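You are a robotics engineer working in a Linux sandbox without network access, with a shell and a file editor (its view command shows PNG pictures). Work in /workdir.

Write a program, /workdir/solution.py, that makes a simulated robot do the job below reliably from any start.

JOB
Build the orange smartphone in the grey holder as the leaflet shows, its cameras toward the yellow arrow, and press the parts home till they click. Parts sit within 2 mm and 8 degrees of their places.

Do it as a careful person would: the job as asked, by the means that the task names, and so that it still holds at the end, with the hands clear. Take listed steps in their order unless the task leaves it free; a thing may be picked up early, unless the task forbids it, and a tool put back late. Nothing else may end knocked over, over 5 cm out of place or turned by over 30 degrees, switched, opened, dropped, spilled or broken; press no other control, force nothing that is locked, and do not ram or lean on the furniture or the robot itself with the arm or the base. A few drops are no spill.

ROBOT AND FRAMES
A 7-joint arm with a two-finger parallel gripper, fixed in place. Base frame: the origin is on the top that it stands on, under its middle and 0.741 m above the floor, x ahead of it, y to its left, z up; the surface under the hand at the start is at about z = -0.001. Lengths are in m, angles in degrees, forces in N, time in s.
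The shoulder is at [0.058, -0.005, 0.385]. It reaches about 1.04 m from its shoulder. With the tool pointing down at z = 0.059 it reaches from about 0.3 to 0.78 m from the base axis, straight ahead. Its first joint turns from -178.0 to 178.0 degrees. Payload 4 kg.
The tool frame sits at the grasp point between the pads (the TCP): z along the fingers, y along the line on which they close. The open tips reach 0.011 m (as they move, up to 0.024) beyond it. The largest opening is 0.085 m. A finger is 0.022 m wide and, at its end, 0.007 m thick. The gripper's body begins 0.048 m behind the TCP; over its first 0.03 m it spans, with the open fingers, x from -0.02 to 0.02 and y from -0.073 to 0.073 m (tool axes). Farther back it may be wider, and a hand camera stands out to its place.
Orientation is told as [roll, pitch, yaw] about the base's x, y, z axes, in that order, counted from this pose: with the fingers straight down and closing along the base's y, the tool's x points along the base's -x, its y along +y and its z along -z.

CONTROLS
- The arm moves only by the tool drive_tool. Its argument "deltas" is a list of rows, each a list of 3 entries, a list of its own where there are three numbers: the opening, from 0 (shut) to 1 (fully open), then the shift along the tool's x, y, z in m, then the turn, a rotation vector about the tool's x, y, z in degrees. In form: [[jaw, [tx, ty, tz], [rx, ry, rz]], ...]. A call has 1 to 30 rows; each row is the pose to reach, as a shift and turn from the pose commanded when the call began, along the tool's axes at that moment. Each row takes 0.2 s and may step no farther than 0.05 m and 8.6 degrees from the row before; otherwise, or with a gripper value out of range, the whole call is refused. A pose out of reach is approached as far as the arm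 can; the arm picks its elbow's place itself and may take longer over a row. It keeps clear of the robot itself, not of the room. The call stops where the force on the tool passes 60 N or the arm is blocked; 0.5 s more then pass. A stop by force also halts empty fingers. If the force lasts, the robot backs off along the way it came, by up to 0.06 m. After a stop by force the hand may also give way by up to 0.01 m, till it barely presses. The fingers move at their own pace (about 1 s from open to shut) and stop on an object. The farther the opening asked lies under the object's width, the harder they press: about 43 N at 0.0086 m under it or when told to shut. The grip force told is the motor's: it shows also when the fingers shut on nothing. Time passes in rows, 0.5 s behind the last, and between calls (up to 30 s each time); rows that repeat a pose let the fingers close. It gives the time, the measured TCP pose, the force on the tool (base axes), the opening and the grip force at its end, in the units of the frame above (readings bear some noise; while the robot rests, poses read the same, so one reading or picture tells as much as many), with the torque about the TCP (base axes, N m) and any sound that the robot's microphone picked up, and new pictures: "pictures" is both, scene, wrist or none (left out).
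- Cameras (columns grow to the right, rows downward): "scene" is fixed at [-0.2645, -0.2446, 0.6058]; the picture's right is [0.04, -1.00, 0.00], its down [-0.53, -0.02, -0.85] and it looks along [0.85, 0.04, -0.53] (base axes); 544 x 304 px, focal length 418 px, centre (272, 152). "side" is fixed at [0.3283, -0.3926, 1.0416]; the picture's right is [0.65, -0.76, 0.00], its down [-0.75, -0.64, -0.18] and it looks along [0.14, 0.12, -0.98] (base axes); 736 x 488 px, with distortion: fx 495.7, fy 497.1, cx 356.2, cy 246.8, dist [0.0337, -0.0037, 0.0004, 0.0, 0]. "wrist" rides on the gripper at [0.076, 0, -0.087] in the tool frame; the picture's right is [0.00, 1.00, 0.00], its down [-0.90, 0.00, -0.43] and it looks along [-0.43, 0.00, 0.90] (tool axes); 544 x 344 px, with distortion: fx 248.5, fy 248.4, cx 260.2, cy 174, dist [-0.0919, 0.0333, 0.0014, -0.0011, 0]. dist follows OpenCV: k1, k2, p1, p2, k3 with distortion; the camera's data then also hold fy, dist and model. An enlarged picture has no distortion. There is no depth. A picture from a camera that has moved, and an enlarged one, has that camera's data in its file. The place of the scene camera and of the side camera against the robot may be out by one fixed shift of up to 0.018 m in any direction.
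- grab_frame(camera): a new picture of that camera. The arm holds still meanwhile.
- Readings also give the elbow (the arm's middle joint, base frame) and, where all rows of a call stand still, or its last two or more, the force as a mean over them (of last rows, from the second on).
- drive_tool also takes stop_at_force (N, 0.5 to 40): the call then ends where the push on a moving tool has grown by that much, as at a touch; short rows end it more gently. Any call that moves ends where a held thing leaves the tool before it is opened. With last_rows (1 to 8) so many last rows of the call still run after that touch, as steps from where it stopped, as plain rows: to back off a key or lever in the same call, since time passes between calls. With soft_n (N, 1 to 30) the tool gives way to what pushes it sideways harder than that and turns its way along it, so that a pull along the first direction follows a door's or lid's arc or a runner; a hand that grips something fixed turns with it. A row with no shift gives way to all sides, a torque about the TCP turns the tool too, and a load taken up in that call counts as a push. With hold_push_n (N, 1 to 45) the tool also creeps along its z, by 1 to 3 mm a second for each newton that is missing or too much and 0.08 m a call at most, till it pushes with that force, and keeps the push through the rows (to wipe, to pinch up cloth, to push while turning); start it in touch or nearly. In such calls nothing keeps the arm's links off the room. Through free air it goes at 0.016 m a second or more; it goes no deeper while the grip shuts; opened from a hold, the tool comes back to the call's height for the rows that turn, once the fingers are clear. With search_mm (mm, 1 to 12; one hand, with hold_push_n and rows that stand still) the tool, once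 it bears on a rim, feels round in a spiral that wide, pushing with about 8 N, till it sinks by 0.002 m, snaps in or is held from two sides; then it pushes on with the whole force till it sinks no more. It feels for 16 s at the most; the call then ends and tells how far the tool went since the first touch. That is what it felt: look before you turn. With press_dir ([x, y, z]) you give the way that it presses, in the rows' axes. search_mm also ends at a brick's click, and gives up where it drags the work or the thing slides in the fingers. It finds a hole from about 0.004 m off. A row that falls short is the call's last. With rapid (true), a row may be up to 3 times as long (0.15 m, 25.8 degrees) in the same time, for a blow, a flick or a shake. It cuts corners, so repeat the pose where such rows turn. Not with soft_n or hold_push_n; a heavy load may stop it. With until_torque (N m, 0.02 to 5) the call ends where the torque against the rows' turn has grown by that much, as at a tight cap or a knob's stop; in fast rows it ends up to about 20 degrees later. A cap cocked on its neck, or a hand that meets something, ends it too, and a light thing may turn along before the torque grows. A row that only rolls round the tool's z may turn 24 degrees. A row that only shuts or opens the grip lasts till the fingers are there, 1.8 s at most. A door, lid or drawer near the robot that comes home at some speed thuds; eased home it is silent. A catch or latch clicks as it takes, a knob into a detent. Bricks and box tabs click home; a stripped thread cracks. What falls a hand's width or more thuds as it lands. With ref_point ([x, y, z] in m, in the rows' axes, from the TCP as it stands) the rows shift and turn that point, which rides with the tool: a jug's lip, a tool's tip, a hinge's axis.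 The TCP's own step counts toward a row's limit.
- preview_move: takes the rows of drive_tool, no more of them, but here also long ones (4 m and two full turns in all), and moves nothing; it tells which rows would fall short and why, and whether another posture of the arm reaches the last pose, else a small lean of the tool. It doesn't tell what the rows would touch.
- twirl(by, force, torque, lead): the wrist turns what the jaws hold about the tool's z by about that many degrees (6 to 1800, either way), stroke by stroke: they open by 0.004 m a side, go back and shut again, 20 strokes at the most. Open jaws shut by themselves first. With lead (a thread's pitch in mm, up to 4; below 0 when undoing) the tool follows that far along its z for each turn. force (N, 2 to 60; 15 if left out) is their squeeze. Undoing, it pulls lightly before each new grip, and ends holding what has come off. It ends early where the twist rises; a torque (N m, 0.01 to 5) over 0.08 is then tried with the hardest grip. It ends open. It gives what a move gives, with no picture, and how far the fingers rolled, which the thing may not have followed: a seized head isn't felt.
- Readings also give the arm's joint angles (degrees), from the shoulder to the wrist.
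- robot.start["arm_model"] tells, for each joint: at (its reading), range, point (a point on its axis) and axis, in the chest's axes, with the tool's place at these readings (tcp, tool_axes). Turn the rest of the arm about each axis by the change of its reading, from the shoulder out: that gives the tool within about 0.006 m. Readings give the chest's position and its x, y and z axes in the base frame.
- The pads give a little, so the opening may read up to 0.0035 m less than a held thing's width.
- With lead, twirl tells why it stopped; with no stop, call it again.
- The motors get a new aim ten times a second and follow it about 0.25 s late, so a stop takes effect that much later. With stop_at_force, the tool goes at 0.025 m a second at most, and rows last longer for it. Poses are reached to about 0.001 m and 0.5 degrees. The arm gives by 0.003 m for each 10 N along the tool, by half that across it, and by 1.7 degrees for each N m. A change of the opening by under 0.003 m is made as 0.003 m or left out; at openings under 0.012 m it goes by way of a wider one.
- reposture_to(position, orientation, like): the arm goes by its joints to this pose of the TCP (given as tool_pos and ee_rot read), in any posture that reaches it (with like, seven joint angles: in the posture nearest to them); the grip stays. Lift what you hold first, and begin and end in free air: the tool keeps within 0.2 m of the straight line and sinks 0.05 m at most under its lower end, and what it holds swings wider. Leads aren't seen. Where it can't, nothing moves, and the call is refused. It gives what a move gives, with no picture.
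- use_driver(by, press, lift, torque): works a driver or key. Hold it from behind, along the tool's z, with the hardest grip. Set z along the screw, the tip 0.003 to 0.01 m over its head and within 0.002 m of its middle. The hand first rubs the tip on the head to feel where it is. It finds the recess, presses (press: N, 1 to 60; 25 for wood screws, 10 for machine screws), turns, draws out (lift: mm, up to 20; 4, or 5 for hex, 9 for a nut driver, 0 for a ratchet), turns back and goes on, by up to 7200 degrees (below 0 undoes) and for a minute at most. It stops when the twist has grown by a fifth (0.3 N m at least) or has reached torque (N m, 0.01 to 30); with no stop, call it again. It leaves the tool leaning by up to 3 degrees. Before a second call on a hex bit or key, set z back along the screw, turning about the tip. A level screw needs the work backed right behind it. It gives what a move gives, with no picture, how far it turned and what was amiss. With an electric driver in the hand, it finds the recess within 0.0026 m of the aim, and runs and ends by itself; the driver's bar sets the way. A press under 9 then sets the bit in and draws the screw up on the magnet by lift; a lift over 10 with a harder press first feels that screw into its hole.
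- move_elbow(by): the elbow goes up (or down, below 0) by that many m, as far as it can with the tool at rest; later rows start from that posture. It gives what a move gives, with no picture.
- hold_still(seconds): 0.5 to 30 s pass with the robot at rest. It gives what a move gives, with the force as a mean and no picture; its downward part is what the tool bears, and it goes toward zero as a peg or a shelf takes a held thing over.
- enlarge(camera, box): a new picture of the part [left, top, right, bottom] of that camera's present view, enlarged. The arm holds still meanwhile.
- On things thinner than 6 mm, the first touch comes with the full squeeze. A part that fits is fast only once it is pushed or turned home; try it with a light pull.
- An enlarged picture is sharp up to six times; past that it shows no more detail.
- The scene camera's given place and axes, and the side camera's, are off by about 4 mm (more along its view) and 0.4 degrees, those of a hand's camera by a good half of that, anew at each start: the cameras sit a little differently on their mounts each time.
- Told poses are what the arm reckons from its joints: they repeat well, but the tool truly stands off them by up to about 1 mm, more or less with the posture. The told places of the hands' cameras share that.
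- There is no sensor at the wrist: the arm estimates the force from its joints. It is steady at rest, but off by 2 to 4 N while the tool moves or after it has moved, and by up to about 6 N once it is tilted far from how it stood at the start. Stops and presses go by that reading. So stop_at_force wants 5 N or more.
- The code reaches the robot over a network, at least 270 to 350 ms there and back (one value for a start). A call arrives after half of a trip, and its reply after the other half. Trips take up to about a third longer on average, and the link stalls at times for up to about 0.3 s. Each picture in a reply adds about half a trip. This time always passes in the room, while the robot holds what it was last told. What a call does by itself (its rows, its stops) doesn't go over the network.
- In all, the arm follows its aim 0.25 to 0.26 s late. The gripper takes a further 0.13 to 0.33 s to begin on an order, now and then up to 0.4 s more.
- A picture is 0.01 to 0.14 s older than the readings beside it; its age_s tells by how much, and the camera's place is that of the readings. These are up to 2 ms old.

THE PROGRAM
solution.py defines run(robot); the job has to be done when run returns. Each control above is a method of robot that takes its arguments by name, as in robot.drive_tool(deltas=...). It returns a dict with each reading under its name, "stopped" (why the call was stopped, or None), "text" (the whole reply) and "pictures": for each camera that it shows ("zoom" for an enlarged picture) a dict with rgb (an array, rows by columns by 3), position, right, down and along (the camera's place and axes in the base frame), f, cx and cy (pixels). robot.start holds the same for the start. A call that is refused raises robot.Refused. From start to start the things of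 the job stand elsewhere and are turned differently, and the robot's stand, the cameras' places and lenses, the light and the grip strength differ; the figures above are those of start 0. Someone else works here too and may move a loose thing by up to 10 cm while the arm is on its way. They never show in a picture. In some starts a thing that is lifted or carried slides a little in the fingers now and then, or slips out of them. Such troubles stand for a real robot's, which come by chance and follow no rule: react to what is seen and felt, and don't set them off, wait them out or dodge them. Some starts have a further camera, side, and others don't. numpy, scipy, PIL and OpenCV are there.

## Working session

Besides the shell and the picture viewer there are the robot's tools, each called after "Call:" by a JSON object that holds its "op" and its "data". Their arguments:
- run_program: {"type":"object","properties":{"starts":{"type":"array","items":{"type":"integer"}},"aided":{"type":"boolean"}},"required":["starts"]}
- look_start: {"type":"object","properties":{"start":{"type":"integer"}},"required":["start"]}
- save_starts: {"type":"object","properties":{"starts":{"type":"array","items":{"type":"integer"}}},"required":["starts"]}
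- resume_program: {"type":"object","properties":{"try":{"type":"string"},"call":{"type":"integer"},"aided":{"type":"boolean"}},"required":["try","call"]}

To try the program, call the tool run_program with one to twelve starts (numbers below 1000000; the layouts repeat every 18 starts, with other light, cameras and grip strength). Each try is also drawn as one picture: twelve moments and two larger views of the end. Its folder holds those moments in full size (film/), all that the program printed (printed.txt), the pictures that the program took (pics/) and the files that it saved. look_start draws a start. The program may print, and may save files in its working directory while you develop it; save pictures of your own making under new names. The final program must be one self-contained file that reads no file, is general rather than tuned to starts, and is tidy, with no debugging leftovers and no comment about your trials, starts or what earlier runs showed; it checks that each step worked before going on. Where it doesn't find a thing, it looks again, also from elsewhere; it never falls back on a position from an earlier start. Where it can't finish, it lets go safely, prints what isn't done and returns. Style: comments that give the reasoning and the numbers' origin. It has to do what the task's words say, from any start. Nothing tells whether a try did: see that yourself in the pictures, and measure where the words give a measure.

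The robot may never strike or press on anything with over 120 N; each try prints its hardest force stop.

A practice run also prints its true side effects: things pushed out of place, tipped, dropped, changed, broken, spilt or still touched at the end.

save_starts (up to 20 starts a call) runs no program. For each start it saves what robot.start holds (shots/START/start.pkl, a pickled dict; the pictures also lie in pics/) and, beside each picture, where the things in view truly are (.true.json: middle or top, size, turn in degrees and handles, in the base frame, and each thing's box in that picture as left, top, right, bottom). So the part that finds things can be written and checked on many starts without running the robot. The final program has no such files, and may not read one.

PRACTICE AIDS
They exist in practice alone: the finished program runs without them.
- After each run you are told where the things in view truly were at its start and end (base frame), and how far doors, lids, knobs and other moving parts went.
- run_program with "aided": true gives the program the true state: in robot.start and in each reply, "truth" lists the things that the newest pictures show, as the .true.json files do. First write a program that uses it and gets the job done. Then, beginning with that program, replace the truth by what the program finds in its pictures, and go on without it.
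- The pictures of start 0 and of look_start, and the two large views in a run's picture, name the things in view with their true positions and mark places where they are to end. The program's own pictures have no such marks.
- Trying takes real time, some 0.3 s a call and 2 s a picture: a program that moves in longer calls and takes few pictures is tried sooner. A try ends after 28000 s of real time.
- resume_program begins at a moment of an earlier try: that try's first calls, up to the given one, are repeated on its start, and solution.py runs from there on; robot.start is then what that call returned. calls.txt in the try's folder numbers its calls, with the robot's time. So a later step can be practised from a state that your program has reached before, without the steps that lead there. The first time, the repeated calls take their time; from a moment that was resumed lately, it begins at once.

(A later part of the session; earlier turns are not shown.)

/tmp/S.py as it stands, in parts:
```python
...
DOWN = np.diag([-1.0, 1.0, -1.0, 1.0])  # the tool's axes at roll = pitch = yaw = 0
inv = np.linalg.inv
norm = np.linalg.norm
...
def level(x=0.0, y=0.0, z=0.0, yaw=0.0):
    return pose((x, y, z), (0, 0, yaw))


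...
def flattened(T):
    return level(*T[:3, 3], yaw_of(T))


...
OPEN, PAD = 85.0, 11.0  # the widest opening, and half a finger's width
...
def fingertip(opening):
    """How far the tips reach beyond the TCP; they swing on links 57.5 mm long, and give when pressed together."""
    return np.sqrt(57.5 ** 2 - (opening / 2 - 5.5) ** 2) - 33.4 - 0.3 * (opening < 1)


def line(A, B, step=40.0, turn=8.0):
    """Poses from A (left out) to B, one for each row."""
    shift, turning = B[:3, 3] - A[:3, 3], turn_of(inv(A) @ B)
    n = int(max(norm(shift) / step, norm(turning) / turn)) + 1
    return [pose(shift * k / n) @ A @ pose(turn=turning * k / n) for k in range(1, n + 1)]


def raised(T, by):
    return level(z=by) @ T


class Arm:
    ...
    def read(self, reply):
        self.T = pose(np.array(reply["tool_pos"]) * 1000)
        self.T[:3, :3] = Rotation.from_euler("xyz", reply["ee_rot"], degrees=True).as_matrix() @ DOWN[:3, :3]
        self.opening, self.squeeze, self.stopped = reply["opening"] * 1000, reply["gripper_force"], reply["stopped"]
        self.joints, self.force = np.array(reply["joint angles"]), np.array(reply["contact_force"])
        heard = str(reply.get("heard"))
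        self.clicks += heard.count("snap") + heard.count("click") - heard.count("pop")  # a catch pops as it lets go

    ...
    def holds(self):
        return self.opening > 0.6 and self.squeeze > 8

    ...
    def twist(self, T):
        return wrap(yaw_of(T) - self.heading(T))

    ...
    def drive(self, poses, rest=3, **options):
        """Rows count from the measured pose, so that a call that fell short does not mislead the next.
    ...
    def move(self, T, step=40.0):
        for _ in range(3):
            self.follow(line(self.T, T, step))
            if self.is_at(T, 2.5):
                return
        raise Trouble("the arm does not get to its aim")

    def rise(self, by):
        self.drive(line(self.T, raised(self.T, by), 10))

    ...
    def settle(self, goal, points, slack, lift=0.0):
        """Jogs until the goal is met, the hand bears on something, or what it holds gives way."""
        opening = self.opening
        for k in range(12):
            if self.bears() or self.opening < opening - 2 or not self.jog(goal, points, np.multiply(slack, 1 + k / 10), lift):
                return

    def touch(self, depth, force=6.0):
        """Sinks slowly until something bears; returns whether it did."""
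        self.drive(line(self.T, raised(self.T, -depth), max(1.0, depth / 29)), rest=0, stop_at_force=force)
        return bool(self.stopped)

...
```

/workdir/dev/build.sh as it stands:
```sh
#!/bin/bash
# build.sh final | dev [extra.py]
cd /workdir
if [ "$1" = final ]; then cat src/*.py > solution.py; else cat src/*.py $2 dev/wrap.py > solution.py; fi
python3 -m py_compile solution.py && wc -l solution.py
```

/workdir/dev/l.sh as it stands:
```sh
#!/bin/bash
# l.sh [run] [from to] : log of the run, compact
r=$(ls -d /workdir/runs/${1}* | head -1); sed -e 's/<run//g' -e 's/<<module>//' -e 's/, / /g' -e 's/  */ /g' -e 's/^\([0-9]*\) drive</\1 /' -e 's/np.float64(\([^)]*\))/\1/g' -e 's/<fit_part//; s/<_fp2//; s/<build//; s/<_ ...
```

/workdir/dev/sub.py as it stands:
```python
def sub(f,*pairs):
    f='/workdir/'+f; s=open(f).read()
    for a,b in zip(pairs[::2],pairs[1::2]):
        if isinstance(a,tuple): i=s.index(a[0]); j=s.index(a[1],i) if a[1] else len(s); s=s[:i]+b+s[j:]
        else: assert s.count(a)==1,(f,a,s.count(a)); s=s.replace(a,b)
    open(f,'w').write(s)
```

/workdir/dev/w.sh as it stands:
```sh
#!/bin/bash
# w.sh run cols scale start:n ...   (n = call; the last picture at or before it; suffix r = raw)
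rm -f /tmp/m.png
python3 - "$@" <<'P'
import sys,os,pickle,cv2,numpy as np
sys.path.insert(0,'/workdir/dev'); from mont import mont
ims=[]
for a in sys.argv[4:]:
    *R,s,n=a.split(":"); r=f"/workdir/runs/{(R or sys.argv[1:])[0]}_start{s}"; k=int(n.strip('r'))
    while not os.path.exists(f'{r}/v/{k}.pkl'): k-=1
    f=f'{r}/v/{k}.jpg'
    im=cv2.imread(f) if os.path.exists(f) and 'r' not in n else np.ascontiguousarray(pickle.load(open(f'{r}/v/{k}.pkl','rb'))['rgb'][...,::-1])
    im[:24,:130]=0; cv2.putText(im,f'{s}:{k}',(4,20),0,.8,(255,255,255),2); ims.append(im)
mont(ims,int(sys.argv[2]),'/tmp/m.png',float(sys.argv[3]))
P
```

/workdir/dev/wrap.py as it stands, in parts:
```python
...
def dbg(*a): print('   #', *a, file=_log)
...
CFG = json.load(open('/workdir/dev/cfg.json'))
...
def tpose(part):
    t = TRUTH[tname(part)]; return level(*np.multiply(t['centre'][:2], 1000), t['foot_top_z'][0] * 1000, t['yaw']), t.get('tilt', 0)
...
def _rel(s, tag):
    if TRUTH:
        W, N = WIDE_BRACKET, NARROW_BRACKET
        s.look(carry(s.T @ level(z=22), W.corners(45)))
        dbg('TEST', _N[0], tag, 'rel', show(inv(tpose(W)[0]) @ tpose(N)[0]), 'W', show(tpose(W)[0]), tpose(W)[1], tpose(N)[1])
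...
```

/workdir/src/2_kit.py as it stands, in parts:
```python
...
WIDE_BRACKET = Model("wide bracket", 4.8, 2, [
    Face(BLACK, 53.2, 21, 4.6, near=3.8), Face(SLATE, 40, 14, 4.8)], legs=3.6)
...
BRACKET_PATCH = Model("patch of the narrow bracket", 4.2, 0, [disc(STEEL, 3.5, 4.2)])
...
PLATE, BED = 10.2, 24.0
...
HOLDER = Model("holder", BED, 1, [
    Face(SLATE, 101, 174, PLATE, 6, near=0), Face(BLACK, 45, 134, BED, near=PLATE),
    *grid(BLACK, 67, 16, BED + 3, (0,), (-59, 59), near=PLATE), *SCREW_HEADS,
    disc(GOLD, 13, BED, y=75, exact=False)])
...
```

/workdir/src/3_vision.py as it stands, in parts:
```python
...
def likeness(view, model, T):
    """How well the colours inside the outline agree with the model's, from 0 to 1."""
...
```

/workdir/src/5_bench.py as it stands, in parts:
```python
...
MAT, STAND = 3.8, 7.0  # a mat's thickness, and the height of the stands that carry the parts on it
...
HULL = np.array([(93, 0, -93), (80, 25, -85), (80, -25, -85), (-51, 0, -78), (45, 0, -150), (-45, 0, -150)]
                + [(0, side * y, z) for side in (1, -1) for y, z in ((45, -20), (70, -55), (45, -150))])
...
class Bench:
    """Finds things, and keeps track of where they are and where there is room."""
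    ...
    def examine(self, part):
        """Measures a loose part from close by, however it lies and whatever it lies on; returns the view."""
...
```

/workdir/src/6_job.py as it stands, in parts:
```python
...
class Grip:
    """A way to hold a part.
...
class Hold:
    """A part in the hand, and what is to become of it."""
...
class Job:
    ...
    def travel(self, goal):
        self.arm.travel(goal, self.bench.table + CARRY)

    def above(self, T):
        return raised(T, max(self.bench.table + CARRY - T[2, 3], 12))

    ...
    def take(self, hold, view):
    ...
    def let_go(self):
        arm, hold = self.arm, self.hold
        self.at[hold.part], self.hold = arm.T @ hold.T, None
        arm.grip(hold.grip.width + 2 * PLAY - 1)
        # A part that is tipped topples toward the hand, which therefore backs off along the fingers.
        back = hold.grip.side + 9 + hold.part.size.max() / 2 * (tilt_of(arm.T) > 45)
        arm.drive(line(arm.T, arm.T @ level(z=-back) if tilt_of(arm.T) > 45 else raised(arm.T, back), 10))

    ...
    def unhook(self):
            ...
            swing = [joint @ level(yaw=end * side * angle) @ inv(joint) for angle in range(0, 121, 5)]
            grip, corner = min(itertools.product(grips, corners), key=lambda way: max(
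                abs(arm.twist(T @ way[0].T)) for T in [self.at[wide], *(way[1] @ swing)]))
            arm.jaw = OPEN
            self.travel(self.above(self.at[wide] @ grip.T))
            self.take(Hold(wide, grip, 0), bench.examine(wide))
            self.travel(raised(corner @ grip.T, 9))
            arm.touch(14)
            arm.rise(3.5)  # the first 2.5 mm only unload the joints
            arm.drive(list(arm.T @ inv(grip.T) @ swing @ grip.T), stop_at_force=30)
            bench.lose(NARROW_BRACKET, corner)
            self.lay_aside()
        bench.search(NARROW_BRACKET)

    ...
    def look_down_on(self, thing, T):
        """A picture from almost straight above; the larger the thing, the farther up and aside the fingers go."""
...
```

View /tmp/m.png

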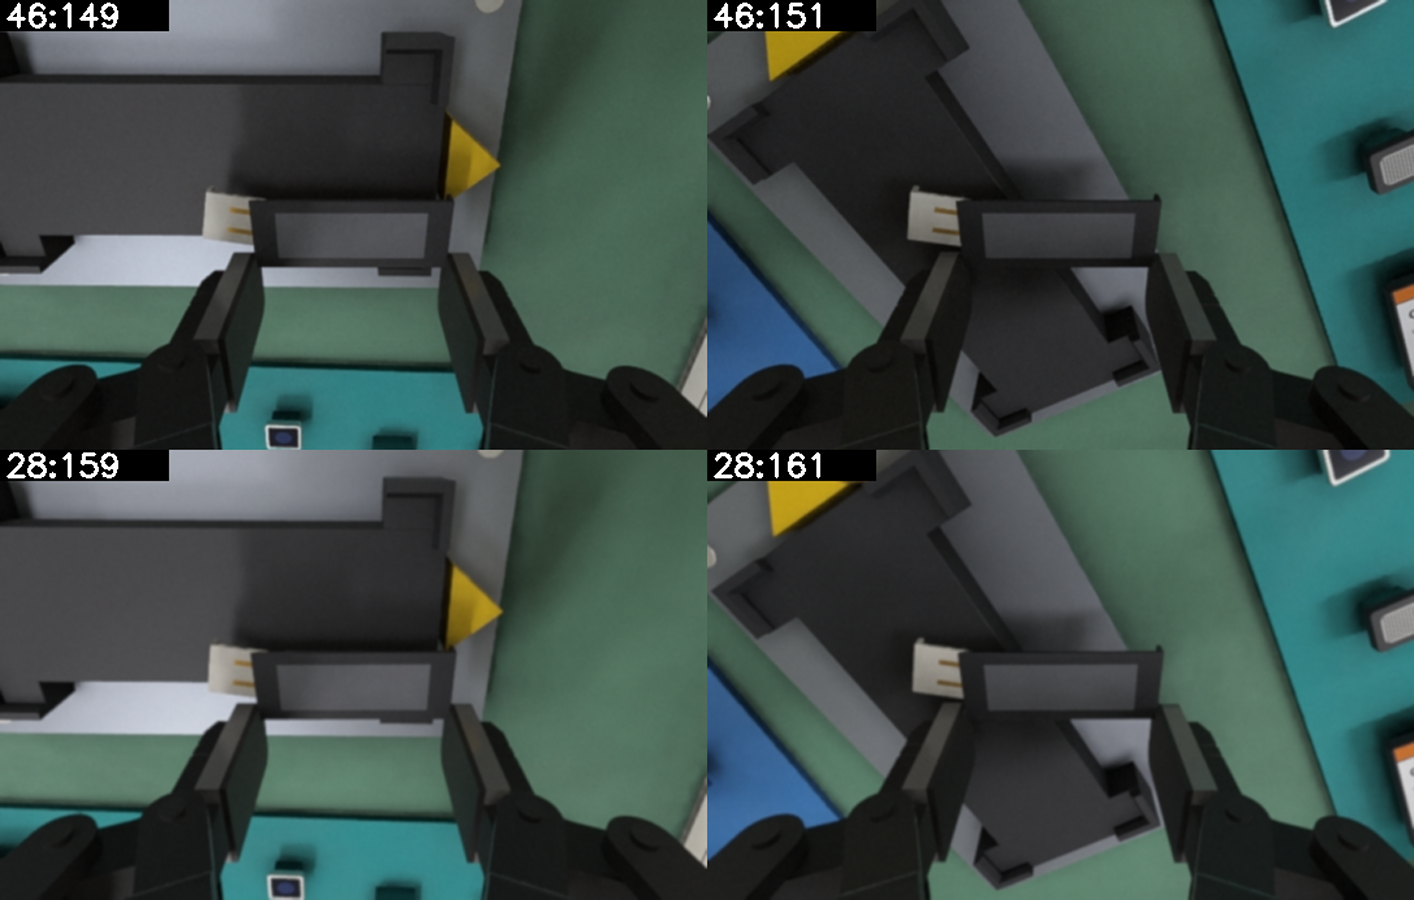

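```bash
cd /workdir; python3 - <<'E'
exec(open('dev/sub.py').read())
sub('src/6_job.py','''            arm.rise(3.5)  # the first 2.5 mm only unload the joints
''','')
E
cat >> dev/wrap.py <<'E'
_sv = Bench.survey
if CFG.get('hide'): Bench.survey = lambda s, parts: _sv(s, [p for p in parts if CFG['hide'] not in p.name])
E
echo '{"tries":6,"real":330,"calls":1600,"only":["frame","bracket"],"hide":"narrow"}' > dev/cfg.json; dev/build.sh dev dev/x17.py
```

```text
2088 solution.py
```

Call:
{"op": "run_program", "data": {"starts": [46], "aided": true}}

```text
start 46: the program ran to its end; ended at 301 s after 96 calls; force stops 0; side effects: none; picture: runs/071_start46/film.png
truly, at the start (base frame, m): small phone frame middle [0.422, 0.079, 0.006], turned -144.0 degrees; phone earpiece middle [0.552, -0.049, 0.005], turned -144.0 degrees; headphone jack middle [0.625, 0.004, 0.006], turned -144.0 degrees; sim reader middle [0.514, 0.078, 0.005], turned -144.0 degrees; memory card reader middle [0.551, 0.105, 0.005], turned -144.0 degrees; vibration motor middle [0.482, 0.123, 0.005], turned -144.0 degrees; phone loudspeaker middle [0.256, -0.144, 0.006], turned -138.0 degrees; rear camera middle [0.515, -0.076, 0.006], turned -144.0 degrees; front camera middle [0.59, -0.022, 0.006], turned -144.0 degrees; small main board middle [0.494, -0.017, 0.005], turned -144.0 degrees; large shield middle [0.551, 0.025, 0.005], turned -144.0 degrees; small shield middle [0.591, 0.054, 0.005], turned -144.0 degrees; charging port board middle [0.483, 0.186, 0.006], turned -144.0 degrees; small phone battery middle [0.201, -0.093, 0.006], turned -138.0 degrees; wide board bracket middle [0.334, -0.276, 0.004], turned -129.0 degrees; narrow antenna bracket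 middle [0.34, -0.27, 0.003], turned -138.0 degrees
truly, at the end (base frame, m): small phone frame middle [0.422, 0.079, 0.006], turned -144.0 degrees; phone earpiece middle [0.552, -0.049, 0.005], turned -144.0 degrees; headphone jack middle [0.625, 0.004, 0.006], turned -144.0 degrees; sim reader middle [0.514, 0.078, 0.005], turned -144.0 degrees; memory card reader middle [0.551, 0.105, 0.005], turned -144.0 degrees; vibration motor middle [0.482, 0.123, 0.005], turned -144.0 degrees; phone loudspeaker middle [0.256, -0.144, 0.006], turned -138.0 degrees; rear camera middle [0.515, -0.076, 0.006], turned -144.0 degrees; front camera middle [0.59, -0.022, 0.006], turned -144.0 degrees; small main board middle [0.494, -0.017, 0.005], turned -144.0 degrees; large shield middle [0.551, 0.025, 0.005], turned -144.0 degrees; small shield middle [0.591, 0.054, 0.005], turned -144.0 degrees; charging port board middle [0.483, 0.186, 0.006], turned -144.0 degrees; small phone battery middle [0.201, -0.093, 0.006], turned -138.0 degrees; wide board bracket middle [0.45, -0.202, -0.004], turned -142.0 degrees; narrow antenna bracket middle [0.462, -0.194, -0.005], turned -153.0 degrees
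calls 97 real 332 cpu 171
```

```bash
cd /workdir; r=$(ls runs | tail -1); n=$(grep -m1 'touch<.*unhook' runs/$r/log.txt | cut -d' ' -f1); dev/l.sh $r $((n+1)) $((n+28)) | grep -vE 'readings|jog'| cut -c1-170; python3 dev/s.py ${r:0:3} | cut -c1-250;  dev/w.sh ${r:0:3} 2 1.2 $(grep TEST runs/$r/log.txt | awk '{print "46:"$3"r"}' | head -2)
```

```text
51 grip<take<unhook<attempt 1 t 86.5 [321.3 -264.1 21.6] [2.2 -0.3 141.7] F [-0.7 0.0 0.2] o 55.2 0.1 
52 grip<take<unhook<attempt 1 t 88.2 [321.3 -264.0 21.8] [2.2 -0.3 141.7] F [-0.8 -0.6 3.4] o 53.3 37.5 
53 take<unhook<attempt 9 t 90.8 [320.8 -263.9 64.0] [2.3 -0.2 141.7] F [-0.9 0.3 -2.2] o 53.3 37.3 
54 follow<travel<travel<unhook 16 t 94.9 [382.8 -138.0 64.9] [-0.1 0.0 -136.3] F [0.4 -1.0 -1.7] o 53.3 37.1 [-52 54 -41 124 75 33 -3] 
55 follow<move<travel<travel 4 t 96.5 [383.5 -139.0 46.7] [0.3 0.2 -135.8] F [0.4 -0.5 0.2] o 53.3 37.1 [-50 56 -38 124 81 32 -8] 
56 touch<unhook<attempt 15 {stop_at_force: 6.0} t 99.8 [383.6 -139.0 38.4] [0.3 0.2 -135.8] F [-0.9 -0.8 0.7] o 53.3 37.3 row 12 
57 look<_rel<unhook<attempt {box: [69 64 454 308]}
 # TEST 57 before rel [-12.03 0.5 -3.0 -12.0 0.0] W [396.0 -127.0 20.0 -46.0 0.0] 1 4
58 unhook<attempt 28 {stop_at_force: 30} t 106.7 [349.3 -90.7 38.5] [0.0 0.1 104.4] F [-1.2 0.4 -0.9] o 53.3 36.8 
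59 look<_rel<unhook<attempt {box: [69 64 454 308]}
 # TEST 59 after rel [-14.07 1.45 -2.0 -11.0 0.0] W [353.0 -108.0 19.0 -166.0 0.0] 2 3
60 follow<travel<lay_aside<unhook 10 t 112.9 [438.5 -189.2 65.4] [0.1 0.0 127.2] F [-0.2 -1.0 -0.4] o 53.3 37.8 [-59 62 -51 110 71 47 -87] 
61 follow<move<travel<lay_aside 4 t 114.5 [439.3 -188.1 26.9] [-0.1 0.1 127.7] F [0.3 -0.4 0.3] o 53.3 37.7 [-57 66 -48 110 76 44 -90] 
62 touch<lay_aside<unhook<attempt 25 {stop_at_force: 6.0} t 119.0 [439.8 -187.8 13.3] [-0.1 0.1 127.7] F [-0.5 0.6 -0.2] o 53.3 37.5 row 19 
63 grip<let_go<lay_aside<unhook 1 t 120.8 [439.8 -187.8 13.3] [-0.1 0.1 127.7] F [-0.3 0.4 -1.0] o 57.6 0.0 
64 let_go<lay_aside<unhook<attempt 5 t 122.6 [439.7 -187.6 26.4] [-0.1 0.1 127.7] F [0.3 -1.0 -0.6] o 57.6 0.0 
65 follow<travel<oversee<tiles 20 t 127.4 [395.2 -127.0 309.9] [-0.2 0.2 69.7] F [0.7 -1.0 -0.1] o 0.0 30.0 [-67 25 -63 109 26 61 -117] 
66 follow<reposture<travel<oversee 5 t 129.2 [395.2 -127.0 360.0] [-0.2 0.2 69.7] F [-0.1 0.8 0.1] o 0.0 29.8 [-71 22 -67 103 22 69 -113] 
67 reposture<travel<oversee<tiles<search<g<unhook 0 t 132.3 [395.2 -126.2 360.2] [0.2 0.2 69.3] F [-0.9 -0.8 -0.6] o 0.0 30.1 [-38 11 -20 104 4 66 -95] 
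68 follow<move<travel<oversee 5 t 134.2 [396.1 -126.2 309.6] [-0.3 0.1 69.3] F [0.1 -0.8 0.0] o 0.0 29.5 [-36 14 -19 110 6 56 -96] 
69 look<oversee<tiles<search<g<unhook {box: [0 0 544 344]}
071_start46 SURVEY@10[] z0.2 z-4.4 SURVEY@42[] tilt3@45 tilt2@47 !                                                        ^^^^^^^^^^ !calls 97 real 332 cpu 171
```

View /tmp/m.png

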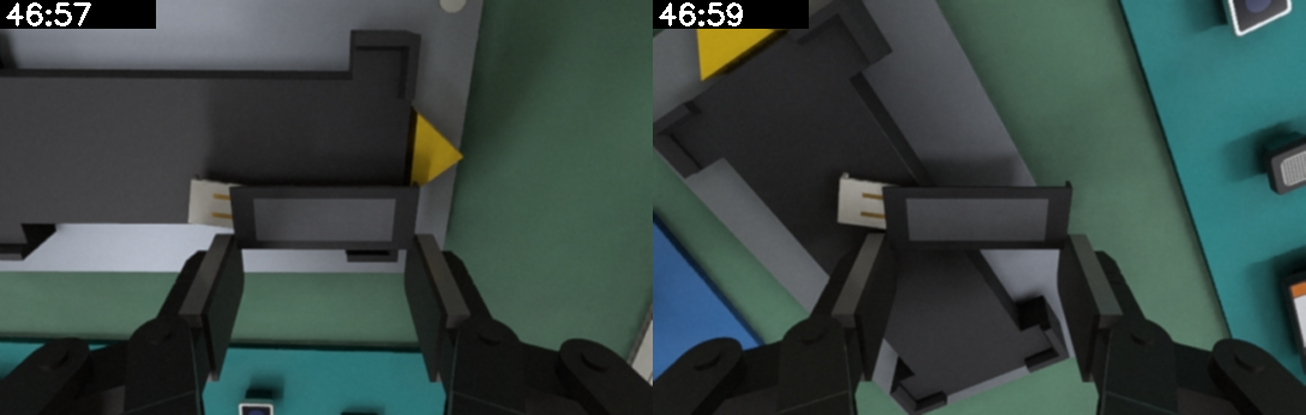

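```bash
cd /workdir; cat > dev/pair3.txt <<'E'
wide = WIDE_BRACKET; yend, xw, force = CFG['v'][os.getcwd().split('start')[-1]]
job.look_down_on(wide, job.at[wide])
view, (long, broad) = bench.examine(wide), wide.size / 2
L = sorted((likeness(view, BRACKET_PATCH, job.at[wide] @ level(end * (long + 4), side * 7)), end, side) for end in (1, -1) for side in (1, -1))
steel, end, side = L[-1]; dbg('LIKE', np.round(L, 2).tolist())
grips = [Grip(2 * long, level(yaw=90 * way), -way * side * (broad + PAD - 4), 0, 0.3) for way in (1, -1)]
corners = [job.at[HOLDER] @ level(yaw=yaw) @ level(-end * (yend - long), -side * (xw - broad), BED) for yaw in (90, -90)]
joint = level(end * long, side * 4)
swing = [joint @ level(yaw=end * side * angle) @ inv(joint) for angle in range(0, 121, 5)]
grip, corner = min(itertools.product(grips, corners), key=lambda way: max(abs(arm.twist(T @ way[0].T)) for T in [job.at[wide], *(way[1] @ swing)]))
arm.jaw = OPEN
job.travel(job.above(job.at[wide] @ grip.T))
job.take(Hold(wide, grip, 0), bench.examine(wide)); _rel(arm, 'lifted')
job.travel(raised(corner @ grip.T, 9))
arm.touch(14, force); _rel(arm, 'down %.1f F %s' % ((arm.T @ job.hold.T)[2, 3] - corner[2, 3], arm.force))
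if xw < 0: arm.rise(1.1)
P = list(arm.T @ inv(grip.T) @ swing @ grip.T)
for k in range(0, 25, 5):
    arm.drive(line(arm.T, P[k]) + P[k + 1:k + 5], stop_at_force=31); _rel(arm, 'a %d F %s %s' % (5 * k + 20, arm.force, (arm.stopped or '')[:30]))
    if arm.stopped: break
job.let_go()
E
echo '{"tries":6,"real":330,"calls":1600,"only":["frame","wide"],"groups":{"46":["code","pair3.txt"],"28":["code","pair3.txt"],"10":["code","pair3.txt"]},"v":{"46":[74,27,6],"28":[74,-37,6],"10":[74,26,15]}}' > dev/cfg.json; sed -i 's/^arm.touch(14, force)/arm.touch(14 if xw > 0 else 9.5, force)/' dev/pair3.txt
```

```text
(no output)
```

Call:
{"op": "run_program", "data": {"starts": [46,28,10], "aided": true}}

```text
start 46: the program ran to its end; ended at 126 s after 73 calls; force stops 0; side effects: none; picture: runs/072_start46/film.png
truly, at the start (base frame, m): small phone frame middle [0.422, 0.079, 0.006], turned -144.0 degrees; phone earpiece middle [0.552, -0.049, 0.005], turned -144.0 degrees; headphone jack middle [0.625, 0.004, 0.006], turned -144.0 degrees; sim reader middle [0.514, 0.078, 0.005], turned -144.0 degrees; memory card reader middle [0.551, 0.105, 0.005], turned -144.0 degrees; vibration motor middle [0.482, 0.123, 0.005], turned -144.0 degrees; phone loudspeaker middle [0.256, -0.144, 0.006], turned -138.0 degrees; rear camera middle [0.515, -0.076, 0.006], turned -144.0 degrees; front camera middle [0.59, -0.022, 0.006], turned -144.0 degrees; small main board middle [0.494, -0.017, 0.005], turned -144.0 degrees; large shield middle [0.551, 0.025, 0.005], turned -144.0 degrees; small shield middle [0.591, 0.054, 0.005], turned -144.0 degrees; charging port board middle [0.483, 0.186, 0.006], turned -144.0 degrees; small phone battery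 middle [0.201, -0.093, 0.006], turned -138.0 degrees; wide board bracket middle [0.334, -0.276, 0.004], turned -129.0 degrees; narrow antenna bracket middle [0.34, -0.27, 0.003], turned -138.0 degrees
truly, at the end (base frame, m): small phone frame middle [0.422, 0.079, 0.006], turned -144.0 degrees; phone earpiece middle [0.552, -0.049, 0.005], turned -144.0 degrees; headphone jack middle [0.625, 0.004, 0.006], turned -144.0 degrees; sim reader middle [0.514, 0.078, 0.005], turned -144.0 degrees; memory card reader middle [0.551, 0.105, 0.005], turned -144.0 degrees; vibration motor middle [0.482, 0.123, 0.005], turned -144.0 degrees; phone loudspeaker middle [0.256, -0.144, 0.006], turned -138.0 degrees; rear camera middle [0.515, -0.076, 0.006], turned -144.0 degrees; front camera middle [0.59, -0.022, 0.006], turned -144.0 degrees; small main board middle [0.494, -0.017, 0.005], turned -144.0 degrees; large shield middle [0.551, 0.025, 0.005], turned -144.0 degrees; small shield middle [0.591, 0.054, 0.005], turned -144.0 degrees; charging port board middle [0.483, 0.186, 0.006], turned -144.0 degrees; small phone battery middle [0.201, -0.093, 0.006], turned -138.0 degrees; wide board bracket middle [0.356, -0.113, 0.011], turned -162.0 degrees; narrow antenna bracket middle [0.368, -0.111, 0.015], turned -172.0 degrees
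calls 73 real 95 cpu 9

start 28: the program ran to its end; ended at 117 s after 66 calls; force stops 0; side effects: none; picture: runs/072_start28/film.png
truly, at the start (base frame, m): small phone frame middle [0.422, 0.079, 0.009], turned -144.0 degrees; phone earpiece middle [0.552, -0.049, 0.009], turned -144.0 degrees; headphone jack middle [0.625, 0.004, 0.009], turned -144.0 degrees; sim reader middle [0.514, 0.078, 0.009], turned -144.0 degrees; memory card reader middle [0.551, 0.105, 0.009], turned -144.0 degrees; vibration motor middle [0.482, 0.123, 0.009], turned -144.0 degrees; phone loudspeaker middle [0.256, -0.144, 0.009], turned -138.0 degrees; rear camera middle [0.515, -0.076, 0.01], turned -144.0 degrees; front camera middle [0.59, -0.022, 0.009], turned -144.0 degrees; small main board middle [0.494, -0.017, 0.008], turned -144.0 degrees; large shield middle [0.551, 0.025, 0.008], turned -144.0 degrees; small shield middle [0.591, 0.054, 0.008], turned -144.0 degrees; charging port board middle [0.483, 0.186, 0.009], turned -144.0 degrees; small phone battery middle [0.201, -0.093, 0.009], turned -138.0 degrees; wide board bracket middle [0.334, -0.276, 0.007], turned -129.0 degrees; narrow antenna bracket middle [0.34, -0.27, 0.006], turned -138.0 degrees
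truly, at the end (base frame, m): small phone frame middle [0.422, 0.079, 0.009], turned -144.0 degrees; phone earpiece middle [0.552, -0.049, 0.009], turned -144.0 degrees; headphone jack middle [0.625, 0.004, 0.009], turned -144.0 degrees; sim reader middle [0.514, 0.078, 0.009], turned -144.0 degrees; memory card reader middle [0.551, 0.105, 0.009], turned -144.0 degrees; vibration motor middle [0.482, 0.123, 0.009], turned -144.0 degrees; phone loudspeaker middle [0.256, -0.144, 0.009], turned -138.0 degrees; rear camera middle [0.515, -0.076, 0.01], turned -144.0 degrees; front camera middle [0.59, -0.022, 0.009], turned -144.0 degrees; small main board middle [0.494, -0.017, 0.008], turned -144.0 degrees; large shield middle [0.551, 0.025, 0.008], turned -144.0 degrees; small shield middle [0.591, 0.054, 0.008], turned -144.0 degrees; charging port board middle [0.483, 0.186, 0.009], turned -144.0 degrees; small phone battery middle [0.201, -0.093, 0.009], turned -138.0 degrees; wide board bracket middle [0.431, -0.096, 0.022], turned -74.0 degrees; narrow antenna bracket middle [0.43, -0.083, 0.017], turned -80.0 degrees
calls 66 real 83 cpu 8

start 10: the program ran to its end; ended at 115 s after 70 calls; force stops 1, the hardest at 60 N; side effects: none; picture: runs/072_start10/film.png
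truly, at the start (base frame, m): small phone frame middle [0.422, 0.079, 0.011], turned -144.0 degrees; phone earpiece middle [0.552, -0.049, 0.011], turned -144.0 degrees; headphone jack middle [0.625, 0.004, 0.011], turned -144.0 degrees; sim reader middle [0.514, 0.078, 0.011], turned -144.0 degrees; memory card reader middle [0.551, 0.105, 0.011], turned -144.0 degrees; vibration motor middle [0.482, 0.123, 0.011], turned -144.0 degrees; phone loudspeaker middle [0.256, -0.144, 0.011], turned -138.0 degrees; rear camera middle [0.515, -0.076, 0.012], turned -144.0 degrees; front camera middle [0.59, -0.022, 0.011], turned -144.0 degrees; small main board middle [0.494, -0.017, 0.01], turned -144.0 degrees; large shield middle [0.551, 0.025, 0.011], turned -144.0 degrees; small shield middle [0.591, 0.054, 0.011], turned -144.0 degrees; charging port board middle [0.483, 0.186, 0.011], turned -144.0 degrees; small phone battery middle [0.201, -0.093, 0.011], turned -138.0 degrees; wide board bracket middle [0.334, -0.276, 0.009], turned -129.0 degrees; narrow antenna bracket middle [0.34, -0.27, 0.008], turned -138.0 degrees
truly, at the end (base frame, m): small phone frame middle [0.422, 0.079, 0.011], turned -144.0 degrees; phone earpiece middle [0.552, -0.049, 0.011], turned -144.0 degrees; headphone jack middle [0.625, 0.004, 0.011], turned -144.0 degrees; sim reader middle [0.514, 0.078, 0.011], turned -144.0 degrees; memory card reader middle [0.551, 0.105, 0.011], turned -144.0 degrees; vibration motor middle [0.482, 0.123, 0.011], turned -144.0 degrees; phone loudspeaker middle [0.256, -0.144, 0.011], turned -138.0 degrees; rear camera middle [0.515, -0.076, 0.012], turned -144.0 degrees; front camera middle [0.59, -0.022, 0.011], turned -144.0 degrees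; small main board middle [0.494, -0.017, 0.01], turned -144.0 degrees; large shield middle [0.551, 0.025, 0.011], turned -144.0 degrees; small shield middle [0.591, 0.054, 0.011], turned -144.0 degrees; charging port board middle [0.483, 0.186, 0.011], turned -144.0 degrees; small phone battery middle [0.201, -0.093, 0.011], turned -138.0 degrees; wide board bracket middle [0.383, -0.13, 0.026], turned -82.0 degrees; narrow antenna bracket middle [0.382, -0.117, 0.025], turned -93.0 degrees
calls 70 real 85 cpu 9
```

```bash
cd /workdir; r=$(ls runs | tail -1); r=${r:0:3}; grep -hE 'TEST|LIKE|Error' runs/$r*/log.txt | cut -c6-190;  dev/w.sh $r 5 .6 $(for s in 10 28 46; do grep TEST runs/${r}_start$s/log.txt | awk -v s=$s '{print s":"$3"r"}' | sed -n '2,6p'; done)
```

```text
LIKE [[0.02, 1.0, -1.0], [0.03, 1.0, 1.0], [0.03, -1.0, -1.0], [1.0, -1.0, 1.0]]
TEST 59 lifted rel [-9.21, 0.42, -1.0, -10.0, 0.0] W [334.0, -276.0, 49.0, -128.0, 0.0] 3 1
TEST 63 down 0.7 F [-2.2  1.2  9.4] rel [-12.75, 1.19, 0.0, -12.0, 0.0] W [399.0, -130.0, 22.0, -46.0, 0.0] 2 1
TEST 65 a 20 F [6.5 4.8 9. ]  rel [-12.08, 0.12, 0.0, -12.0, 0.0] W [399.0, -131.0, 22.0, -65.0, 0.0] 3 2
TEST 67 a 45 F [-0.7  1.7 -1. ] stopped in row 6: the force on rel [-13.01, 0.82, -2.0, -11.0, 0.0] W [383.0, -130.0, 23.0, -82.0, 0.0] 8 7
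LIKE [[0.02, 1.0, -1.0], [0.03, -1.0, -1.0], [0.03, 1.0, 1.0], [1.0, -1.0, 1.0]]
TEST 54 lifted rel [-8.44, 0.89, -1.0, -9.0, 0.0] W [334.0, -275.0, 45.0, -129.0, 0.0] 2 2
TEST 58 down 0.9 F [1.  2.4 3.7] rel [-12.75, 1.19, -2.0, -12.0, 0.0] W [444.0, -86.0, 20.0, -46.0, 0.0] 2 4
TEST 61 a 20 F [5.2 7.  6.8]  rel [-12.51, 1.88, -2.0, -8.0, 0.0] W [441.0, -86.0, 23.0, -63.0, 0.0] 2 6
TEST 63 a 45 F [-1.   2.6  2.4] stopped in row 6: the held thi rel [-12.77, 2.62, -3.0, -6.0, 0.0] W [431.0, -96.0, 9.0, -74.0, 0.0] 22 21
LIKE [[0.02, 1.0, -1.0], [0.03, 1.0, 1.0], [0.03, -1.0, -1.0], [1.0, -1.0, 1.0]]
TEST 56 lifted rel [-9.21, 0.42, 0.0, -10.0, 0.0] W [334.0, -276.0, 42.0, -128.0, 0.0] 3 1
TEST 60 down 2.1 F [-0.4 -1.3  4. ] rel [-12.75, 1.19, -1.0, -11.0, 0.0] W [398.0, -130.0, 18.0, -46.0, 0.0] 2 2
TEST 62 a 20 F [7.8 5.5 3. ]  rel [-11.66, 1.02, -2.0, -11.0, 0.0] W [396.0, -129.0, 19.0, -65.0, 0.0] 3 4
TEST 64 a 45 F [ 0.3 -0.9  2.9]  rel [-12.0, 1.0, -2.0, -9.0, 0.0] W [372.0, -138.0, 16.0, -90.0, 0.0] 2 3
TEST 66 a 70 F [-1.   0.4 -0.8]  rel [-12.49, 1.01, -1.0, -9.0, 0.0] W [368.0, -130.0, 17.0, -114.0, 0.0] 3 2
TEST 68 a 95 F [ 0.5 -1.5  0.4]  rel [-12.8, 0.3, -2.0, -8.0, 0.0] W [361.0, -122.0, 18.0, -140.0, 0.0] 3 4
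TEST 70 a 120 F [-0.5 -1.5 -1.8]  rel [-13.07, 1.43, -1.0, -9.0, 0.0] W [356.0, -111.0, 17.0, -165.0, 0.0] 2 3
```

View /tmp/m.png

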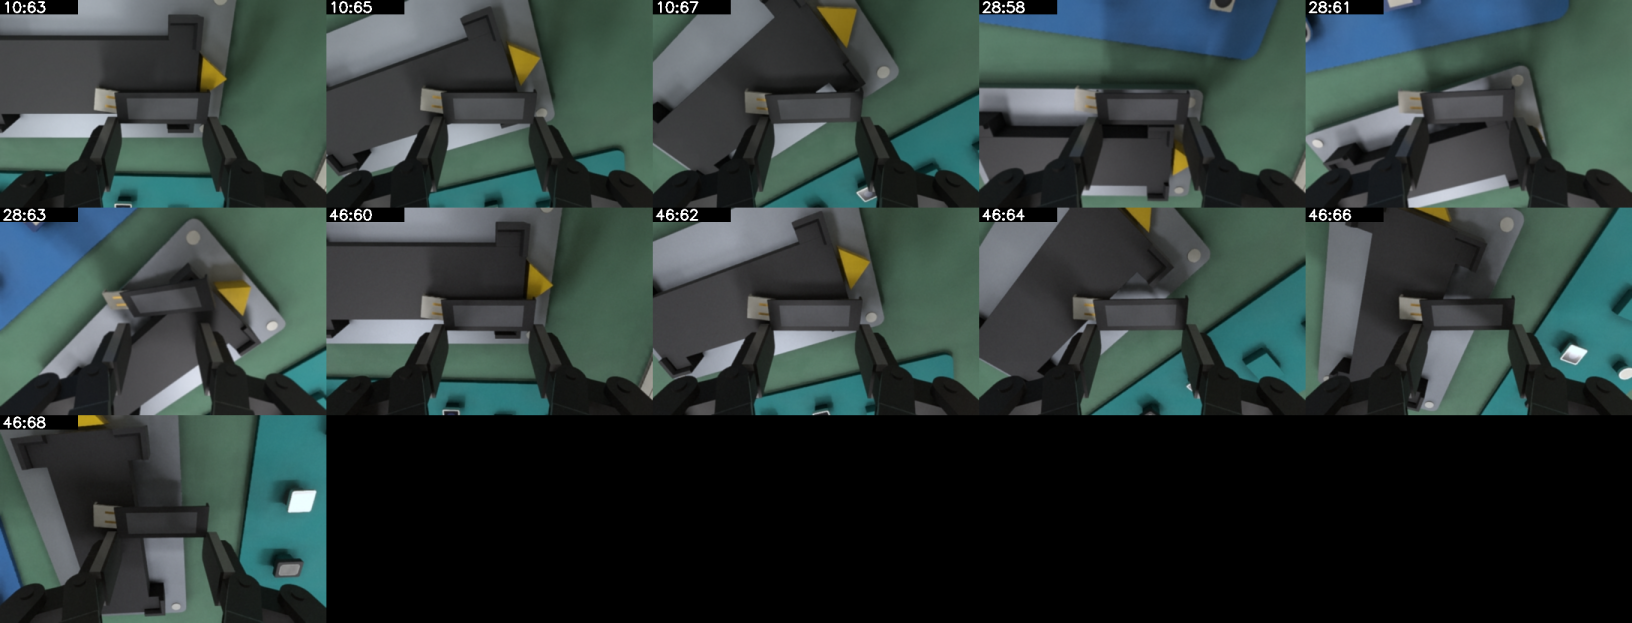

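```bash
cd /workdir; cat > dev/pair4.txt <<'E'
wide = WIDE_BRACKET; gap, way = CFG['v'][os.getcwd().split('start')[-1]]
job.look_down_on(wide, job.at[wide])
view, (long, broad) = bench.examine(wide), wide.size / 2
steel, end, side = max((likeness(view, BRACKET_PATCH, job.at[wide] @ level(end * (long + 4), side * 7)), end, side) for end in (1, -1) for side in (1, -1))
T = flattened(job.at[wide]); T[2, 3] = bench.table + MAT + 4
grips = [level(end * (long + PAD + gap), side * 4.5, fingertip(14) - 2, yaw) @ DOWN for yaw in (0, 180)]
# the wide bracket's far end overlaps the crossbar's side by 6 mm
s = side * way
wall = job.at[HOLDER] @ level(yaw=-90 * end) @ level(end * (67 + long - 6), -s * (33.5 + broad + 1), PLATE + 4)
grip = min(grips, key=lambda g: max(abs(arm.twist(P @ g)) for P in (T, wall, wall @ level(yaw=-end * s * 60), wall @ level(yaw=-end * s * 120))))
arm.jaw = 26
job.travel(raised(T @ grip, 12)); arm.move(T @ grip); arm.settle(T @ grip, HULL[:2] * 0.1, (.4, .4, .4)); arm.grip(16); arm.grip(0); _rel(arm, 'grip %.1f %.0f' % (arm.opening, arm.squeeze))
arm.rise(20); _rel(arm, 'lifted')
held = inv(arm.T) @ tpose(wide)[0]
job.travel(raised(wall @ level(0, -2 * s), 20) @ inv(held)); _rel(arm, 'there'); held = inv(arm.T) @ tpose(wide)[0]
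arm.move(wall @ level(0, -2 * s) @ inv(held)); _rel(arm, 'down')
joint = level(end * long, 0)
for k in range(9):
    held = inv(arm.T) @ tpose(wide)[0]
    goal = wall @ joint @ level(yaw=-end * s * 18) @ inv(joint) @ inv(held); goal[2, 3] = arm.T[2, 3]
    arm.drive(line(arm.T, goal, 3, 3), stop_at_force=31); _rel(arm, 'k %d F %s o %.1f %s' % (k, arm.force, arm.opening, (arm.stopped or '')[17:40]))
    if arm.stopped or not arm.holds() or tpose(wide)[1] > 12: break
E
echo '{"tries":6,"real":330,"calls":1600,"only":["frame","wide"],"groups":{"46":["code","pair4.txt"],"28":["code","pair4.txt"],"10":["code","pair4.txt"]},"v":{"46":[1,1],"28":[3.5,1],"10":[1,-1]}}' > dev/cfg.json
```

```text
(no output)
```

Call:
{"op": "run_program", "data": {"starts": [46,28,10], "aided": true}}

```text
start 46: the program ran to its end; ended at 91 s after 59 calls; force stops 0; side effects: ph low bracket is still touched; picture: runs/073_start46/film.png
truly, at the start (base frame, m): small phone frame middle [0.422, 0.079, 0.006], turned -144.0 degrees; phone earpiece middle [0.552, -0.049, 0.005], turned -144.0 degrees; headphone jack middle [0.625, 0.004, 0.006], turned -144.0 degrees; sim reader middle [0.514, 0.078, 0.005], turned -144.0 degrees; memory card reader middle [0.551, 0.105, 0.005], turned -144.0 degrees; vibration motor middle [0.482, 0.123, 0.005], turned -144.0 degrees; phone loudspeaker middle [0.256, -0.144, 0.006], turned -138.0 degrees; rear camera middle [0.515, -0.076, 0.006], turned -144.0 degrees; front camera middle [0.59, -0.022, 0.006], turned -144.0 degrees; small main board middle [0.494, -0.017, 0.005], turned -144.0 degrees; large shield middle [0.551, 0.025, 0.005], turned -144.0 degrees; small shield middle [0.591, 0.054, 0.005], turned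 -144.0 degrees; charging port board middle [0.483, 0.186, 0.006], turned -144.0 degrees; small phone battery middle [0.201, -0.093, 0.006], turned -138.0 degrees; wide board bracket middle [0.334, -0.276, 0.004], turned -129.0 degrees; narrow antenna bracket middle [0.34, -0.27, 0.003], turned -138.0 degrees
truly, at the end (base frame, m): small phone frame middle [0.422, 0.079, 0.006], turned -144.0 degrees; phone earpiece middle [0.552, -0.049, 0.005], turned -144.0 degrees; headphone jack middle [0.625, 0.004, 0.006], turned -144.0 degrees; sim reader middle [0.514, 0.078, 0.005], turned -144.0 degrees; memory card reader middle [0.551, 0.105, 0.005], turned -144.0 degrees; vibration motor middle [0.482, 0.123, 0.005], turned -144.0 degrees; phone loudspeaker middle [0.256, -0.144, 0.006], turned -138.0 degrees; rear camera middle [0.515, -0.076, 0.006], turned -144.0 degrees; small main board middle [0.494, -0.017, 0.005], turned -144.0 degrees; large shield middle [0.551, 0.025, 0.005], turned -144.0 degrees; small shield middle [0.591, 0.054, 0.005], turned -144.0 degrees; charging port board middle [0.483, 0.186, 0.006], turned -144.0 degrees; small phone battery middle [0.201, -0.093, 0.006], turned -138.0 degrees; wide board bracket middle [0.327, -0.061, 0.043], turned -45.0 degrees; narrow antenna bracket middle [0.319, -0.051, 0.043], turned -55.0 degrees; orange phone cover middle [0.164, -0.327, -0.003], turned -57.0 degrees
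calls 59 real 63 cpu 9

start 28: the program ran to its end; ended at 112 s after 69 calls; force stops 0; side effects: ph low bracket is still touched; picture: runs/073_start28/film.png
truly, at the start (base frame, m): small phone frame middle [0.422, 0.079, 0.009], turned -144.0 degrees; phone earpiece middle [0.552, -0.049, 0.009], turned -144.0 degrees; headphone jack middle [0.625, 0.004, 0.009], turned -144.0 degrees; sim reader middle [0.514, 0.078, 0.009], turned -144.0 degrees; memory card reader middle [0.551, 0.105, 0.009], turned -144.0 degrees; vibration motor middle [0.482, 0.123, 0.009], turned -144.0 degrees; phone loudspeaker middle [0.256, -0.144, 0.009], turned -138.0 degrees; rear camera middle [0.515, -0.076, 0.01], turned -144.0 degrees; front camera middle [0.59, -0.022, 0.009], turned -144.0 degrees; small main board middle [0.494, -0.017, 0.008], turned -144.0 degrees; large shield middle [0.551, 0.025, 0.008], turned -144.0 degrees; small shield middle [0.591, 0.054, 0.008], turned -144.0 degrees; charging port board middle [0.483, 0.186, 0.009], turned -144.0 degrees; small phone battery middle [0.201, -0.093, 0.009], turned -138.0 degrees; wide board bracket middle [0.334, -0.276, 0.007], turned -129.0 degrees; narrow antenna bracket middle [0.34, -0.27, 0.006], turned -138.0 degrees
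truly, at the end (base frame, m): small phone frame middle [0.422, 0.079, 0.009], turned -144.0 degrees; phone earpiece middle [0.552, -0.049, 0.009], turned -144.0 degrees; headphone jack middle [0.625, 0.004, 0.009], turned -144.0 degrees; sim reader middle [0.514, 0.078, 0.009], turned -144.0 degrees; memory card reader middle [0.551, 0.105, 0.009], turned -144.0 degrees; vibration motor middle [0.482, 0.123, 0.009], turned -144.0 degrees; phone loudspeaker middle [0.256, -0.144, 0.009], turned -138.0 degrees; rear camera middle [0.515, -0.076, 0.01], turned -144.0 degrees; front camera middle [0.59, -0.022, 0.009], turned -144.0 degrees; small main board middle [0.494, -0.017, 0.008], turned -144.0 degrees; large shield middle [0.551, 0.025, 0.008], turned -144.0 degrees; small shield middle [0.591, 0.054, 0.008], turned -144.0 degrees; charging port board middle [0.483, 0.186, 0.009], turned -144.0 degrees; small phone battery middle [0.201, -0.093, 0.009], turned -138.0 degrees; wide board bracket middle [0.328, -0.062, 0.048], turned -46.0 degrees; narrow antenna bracket middle [0.321, -0.052, 0.047], turned -56.0 degrees
calls 69 real 72 cpu 9

start 10: the program ran to its end; ended at 111 s after 69 calls; force stops 0; side effects: none; picture: runs/073_start10/film.png
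truly, at the start (base frame, m): small phone frame middle [0.422, 0.079, 0.011], turned -144.0 degrees; phone earpiece middle [0.552, -0.049, 0.011], turned -144.0 degrees; headphone jack middle [0.625, 0.004, 0.011], turned -144.0 degrees; sim reader middle [0.514, 0.078, 0.011], turned -144.0 degrees; memory card reader middle [0.551, 0.105, 0.011], turned -144.0 degrees; vibration motor middle [0.482, 0.123, 0.011], turned -144.0 degrees; phone loudspeaker middle [0.256, -0.144, 0.011], turned -138.0 degrees; rear camera middle [0.515, -0.076, 0.012], turned -144.0 degrees; front camera middle [0.59, -0.022, 0.011], turned -144.0 degrees; small main board middle [0.494, -0.017, 0.01], turned -144.0 degrees; large shield middle [0.551, 0.025, 0.011], turned -144.0 degrees; small shield middle [0.591, 0.054, 0.011], turned -144.0 degrees; charging port board middle [0.483, 0.186, 0.011], turned -144.0 degrees; small phone battery middle [0.201, -0.093, 0.011], turned -138.0 degrees; wide board bracket middle [0.334, -0.276, 0.009], turned -129.0 degrees; narrow antenna bracket middle [0.34, -0.27, 0.008], turned -138.0 degrees
truly, at the end (base frame, m): small phone frame middle [0.422, 0.079, 0.011], turned -144.0 degrees; phone earpiece middle [0.552, -0.049, 0.011], turned -144.0 degrees; headphone jack middle [0.625, 0.004, 0.011], turned -144.0 degrees; sim reader middle [0.514, 0.078, 0.011], turned -144.0 degrees; memory card reader middle [0.551, 0.105, 0.011], turned -144.0 degrees; vibration motor middle [0.482, 0.123, 0.011], turned -144.0 degrees; phone loudspeaker middle [0.256, -0.144, 0.011], turned -138.0 degrees; rear camera middle [0.515, -0.076, 0.012], turned -144.0 degrees; front camera middle [0.59, -0.022, 0.011], turned -144.0 degrees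; small main board middle [0.494, -0.017, 0.01], turned -144.0 degrees; large shield middle [0.551, 0.025, 0.011], turned -144.0 degrees; small shield middle [0.591, 0.054, 0.011], turned -144.0 degrees; charging port board middle [0.483, 0.186, 0.011], turned -144.0 degrees; small phone battery middle [0.201, -0.093, 0.011], turned -138.0 degrees; wide board bracket middle [0.358, -0.002, 0.01], turned -12.0 degrees; narrow antenna bracket middle [0.346, 0.002, 0.008], turned -24.0 degrees
calls 69 real 79 cpu 9
```

```bash
cd /workdir; r=$(ls runs | tail -1); r=${r:0:3}; grep -hE 'TEST|LIKE|Error' runs/$r*/log.txt | cut -c11-190 | sed 's/\.0\b//g; s/,//g';  dev/w.sh $r 5 .6 $(for s in 10 28 46; do grep TEST runs/${r}_start$s/log.txt | awk -v s=$s '{print s":"$3"r"}' | sed -n '4,8p'; done)
```

```text
57 grip 14.5 50 rel [-7.66 1.52 -1 -9 0] W [332 -277 7 -129 0] 3 2
59 lifted rel [-8.44 0.89 -1 -9 0] W [331 -278 27 -129 0] 4 2
62 there rel [-11.31 1.41 0 -10 0] W [353 9 32 -45 0] 5 2
64 down rel [-12.03 0.5 0 -11 0] W [352 11 13 -46 0] 5 2
66 k 0 F [-2.7  0.3 -2.3] o 14.5  rel [-12.78 0.75 -1 -11 0] W [352 8 14 -48 0] 3 4
68 k 1 F [-0.5  1.5 -1.1] o 0  the held thing left th rel [-12.57 1.42 -2 -12 0] W [358 -2 4 -12 0] 8 7
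63 grip 14.3 43 rel [-8.42 1.03 0 -9 0] W [334 -276 4 -128 0] 3 0
65 lifted rel [-8.4 1.18 0 -10 0] W [334 -276 24 -127 0] 3 0
53 grip 13.9 46 rel [-8.27 1.91 0 -9 0] W [335 -278 1 -122 0] 3 0
55 lifted rel [-8.27 1.91 0 -9 0] W [336 -278 20 -122 0] 5 0
```

View /tmp/m.png

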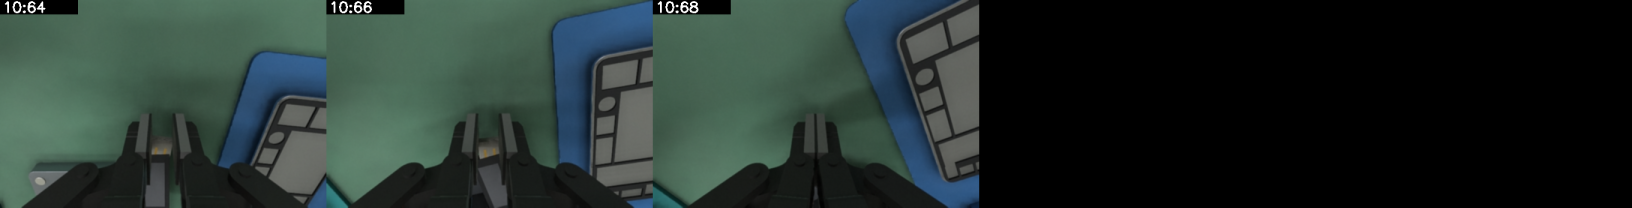

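```bash
cd /workdir; python3 - <<'E'
s=open('dev/pair3.txt').read()
s=s.replace('yend, xw, force =','yend, xw, force, bite =').replace('PAD - 4)','PAD - bite)').replace('9.5, force)','9.5)')
s=s[:s.index('P = list(')]+'''start, angle = arm.T @ inv(grip.T), 0
for k in range(130):
    if norm(arm.force[:2]) < force: angle += 2
    arm.drive(line(arm.T, start @ joint @ level(yaw=end * side * angle) @ inv(joint) @ grip.T), rest=5, stop_at_force=31)
    if k % 10 == 9 or arm.stopped or angle > 124: _rel(arm, 'a %d F %s %s' % (angle, arm.force, (arm.stopped or '')[17:40]))
    if arm.stopped or angle > 124: break
job.let_go()
'''
open('dev/pair3.txt','w').write(s)
E
echo '{"tries":6,"real":630,"calls":1600,"only":["frame","wide"],"groups":{"46":["code","pair3.txt"],"28":["code","pair3.txt"],"10":["code","pair3.txt"]},"v":{"46":[74,27,5,4],"28":[74,27,7,6.5],"10":[74,-37,5,6.5]}}' > dev/cfg.json
```

```text
(no output)
```

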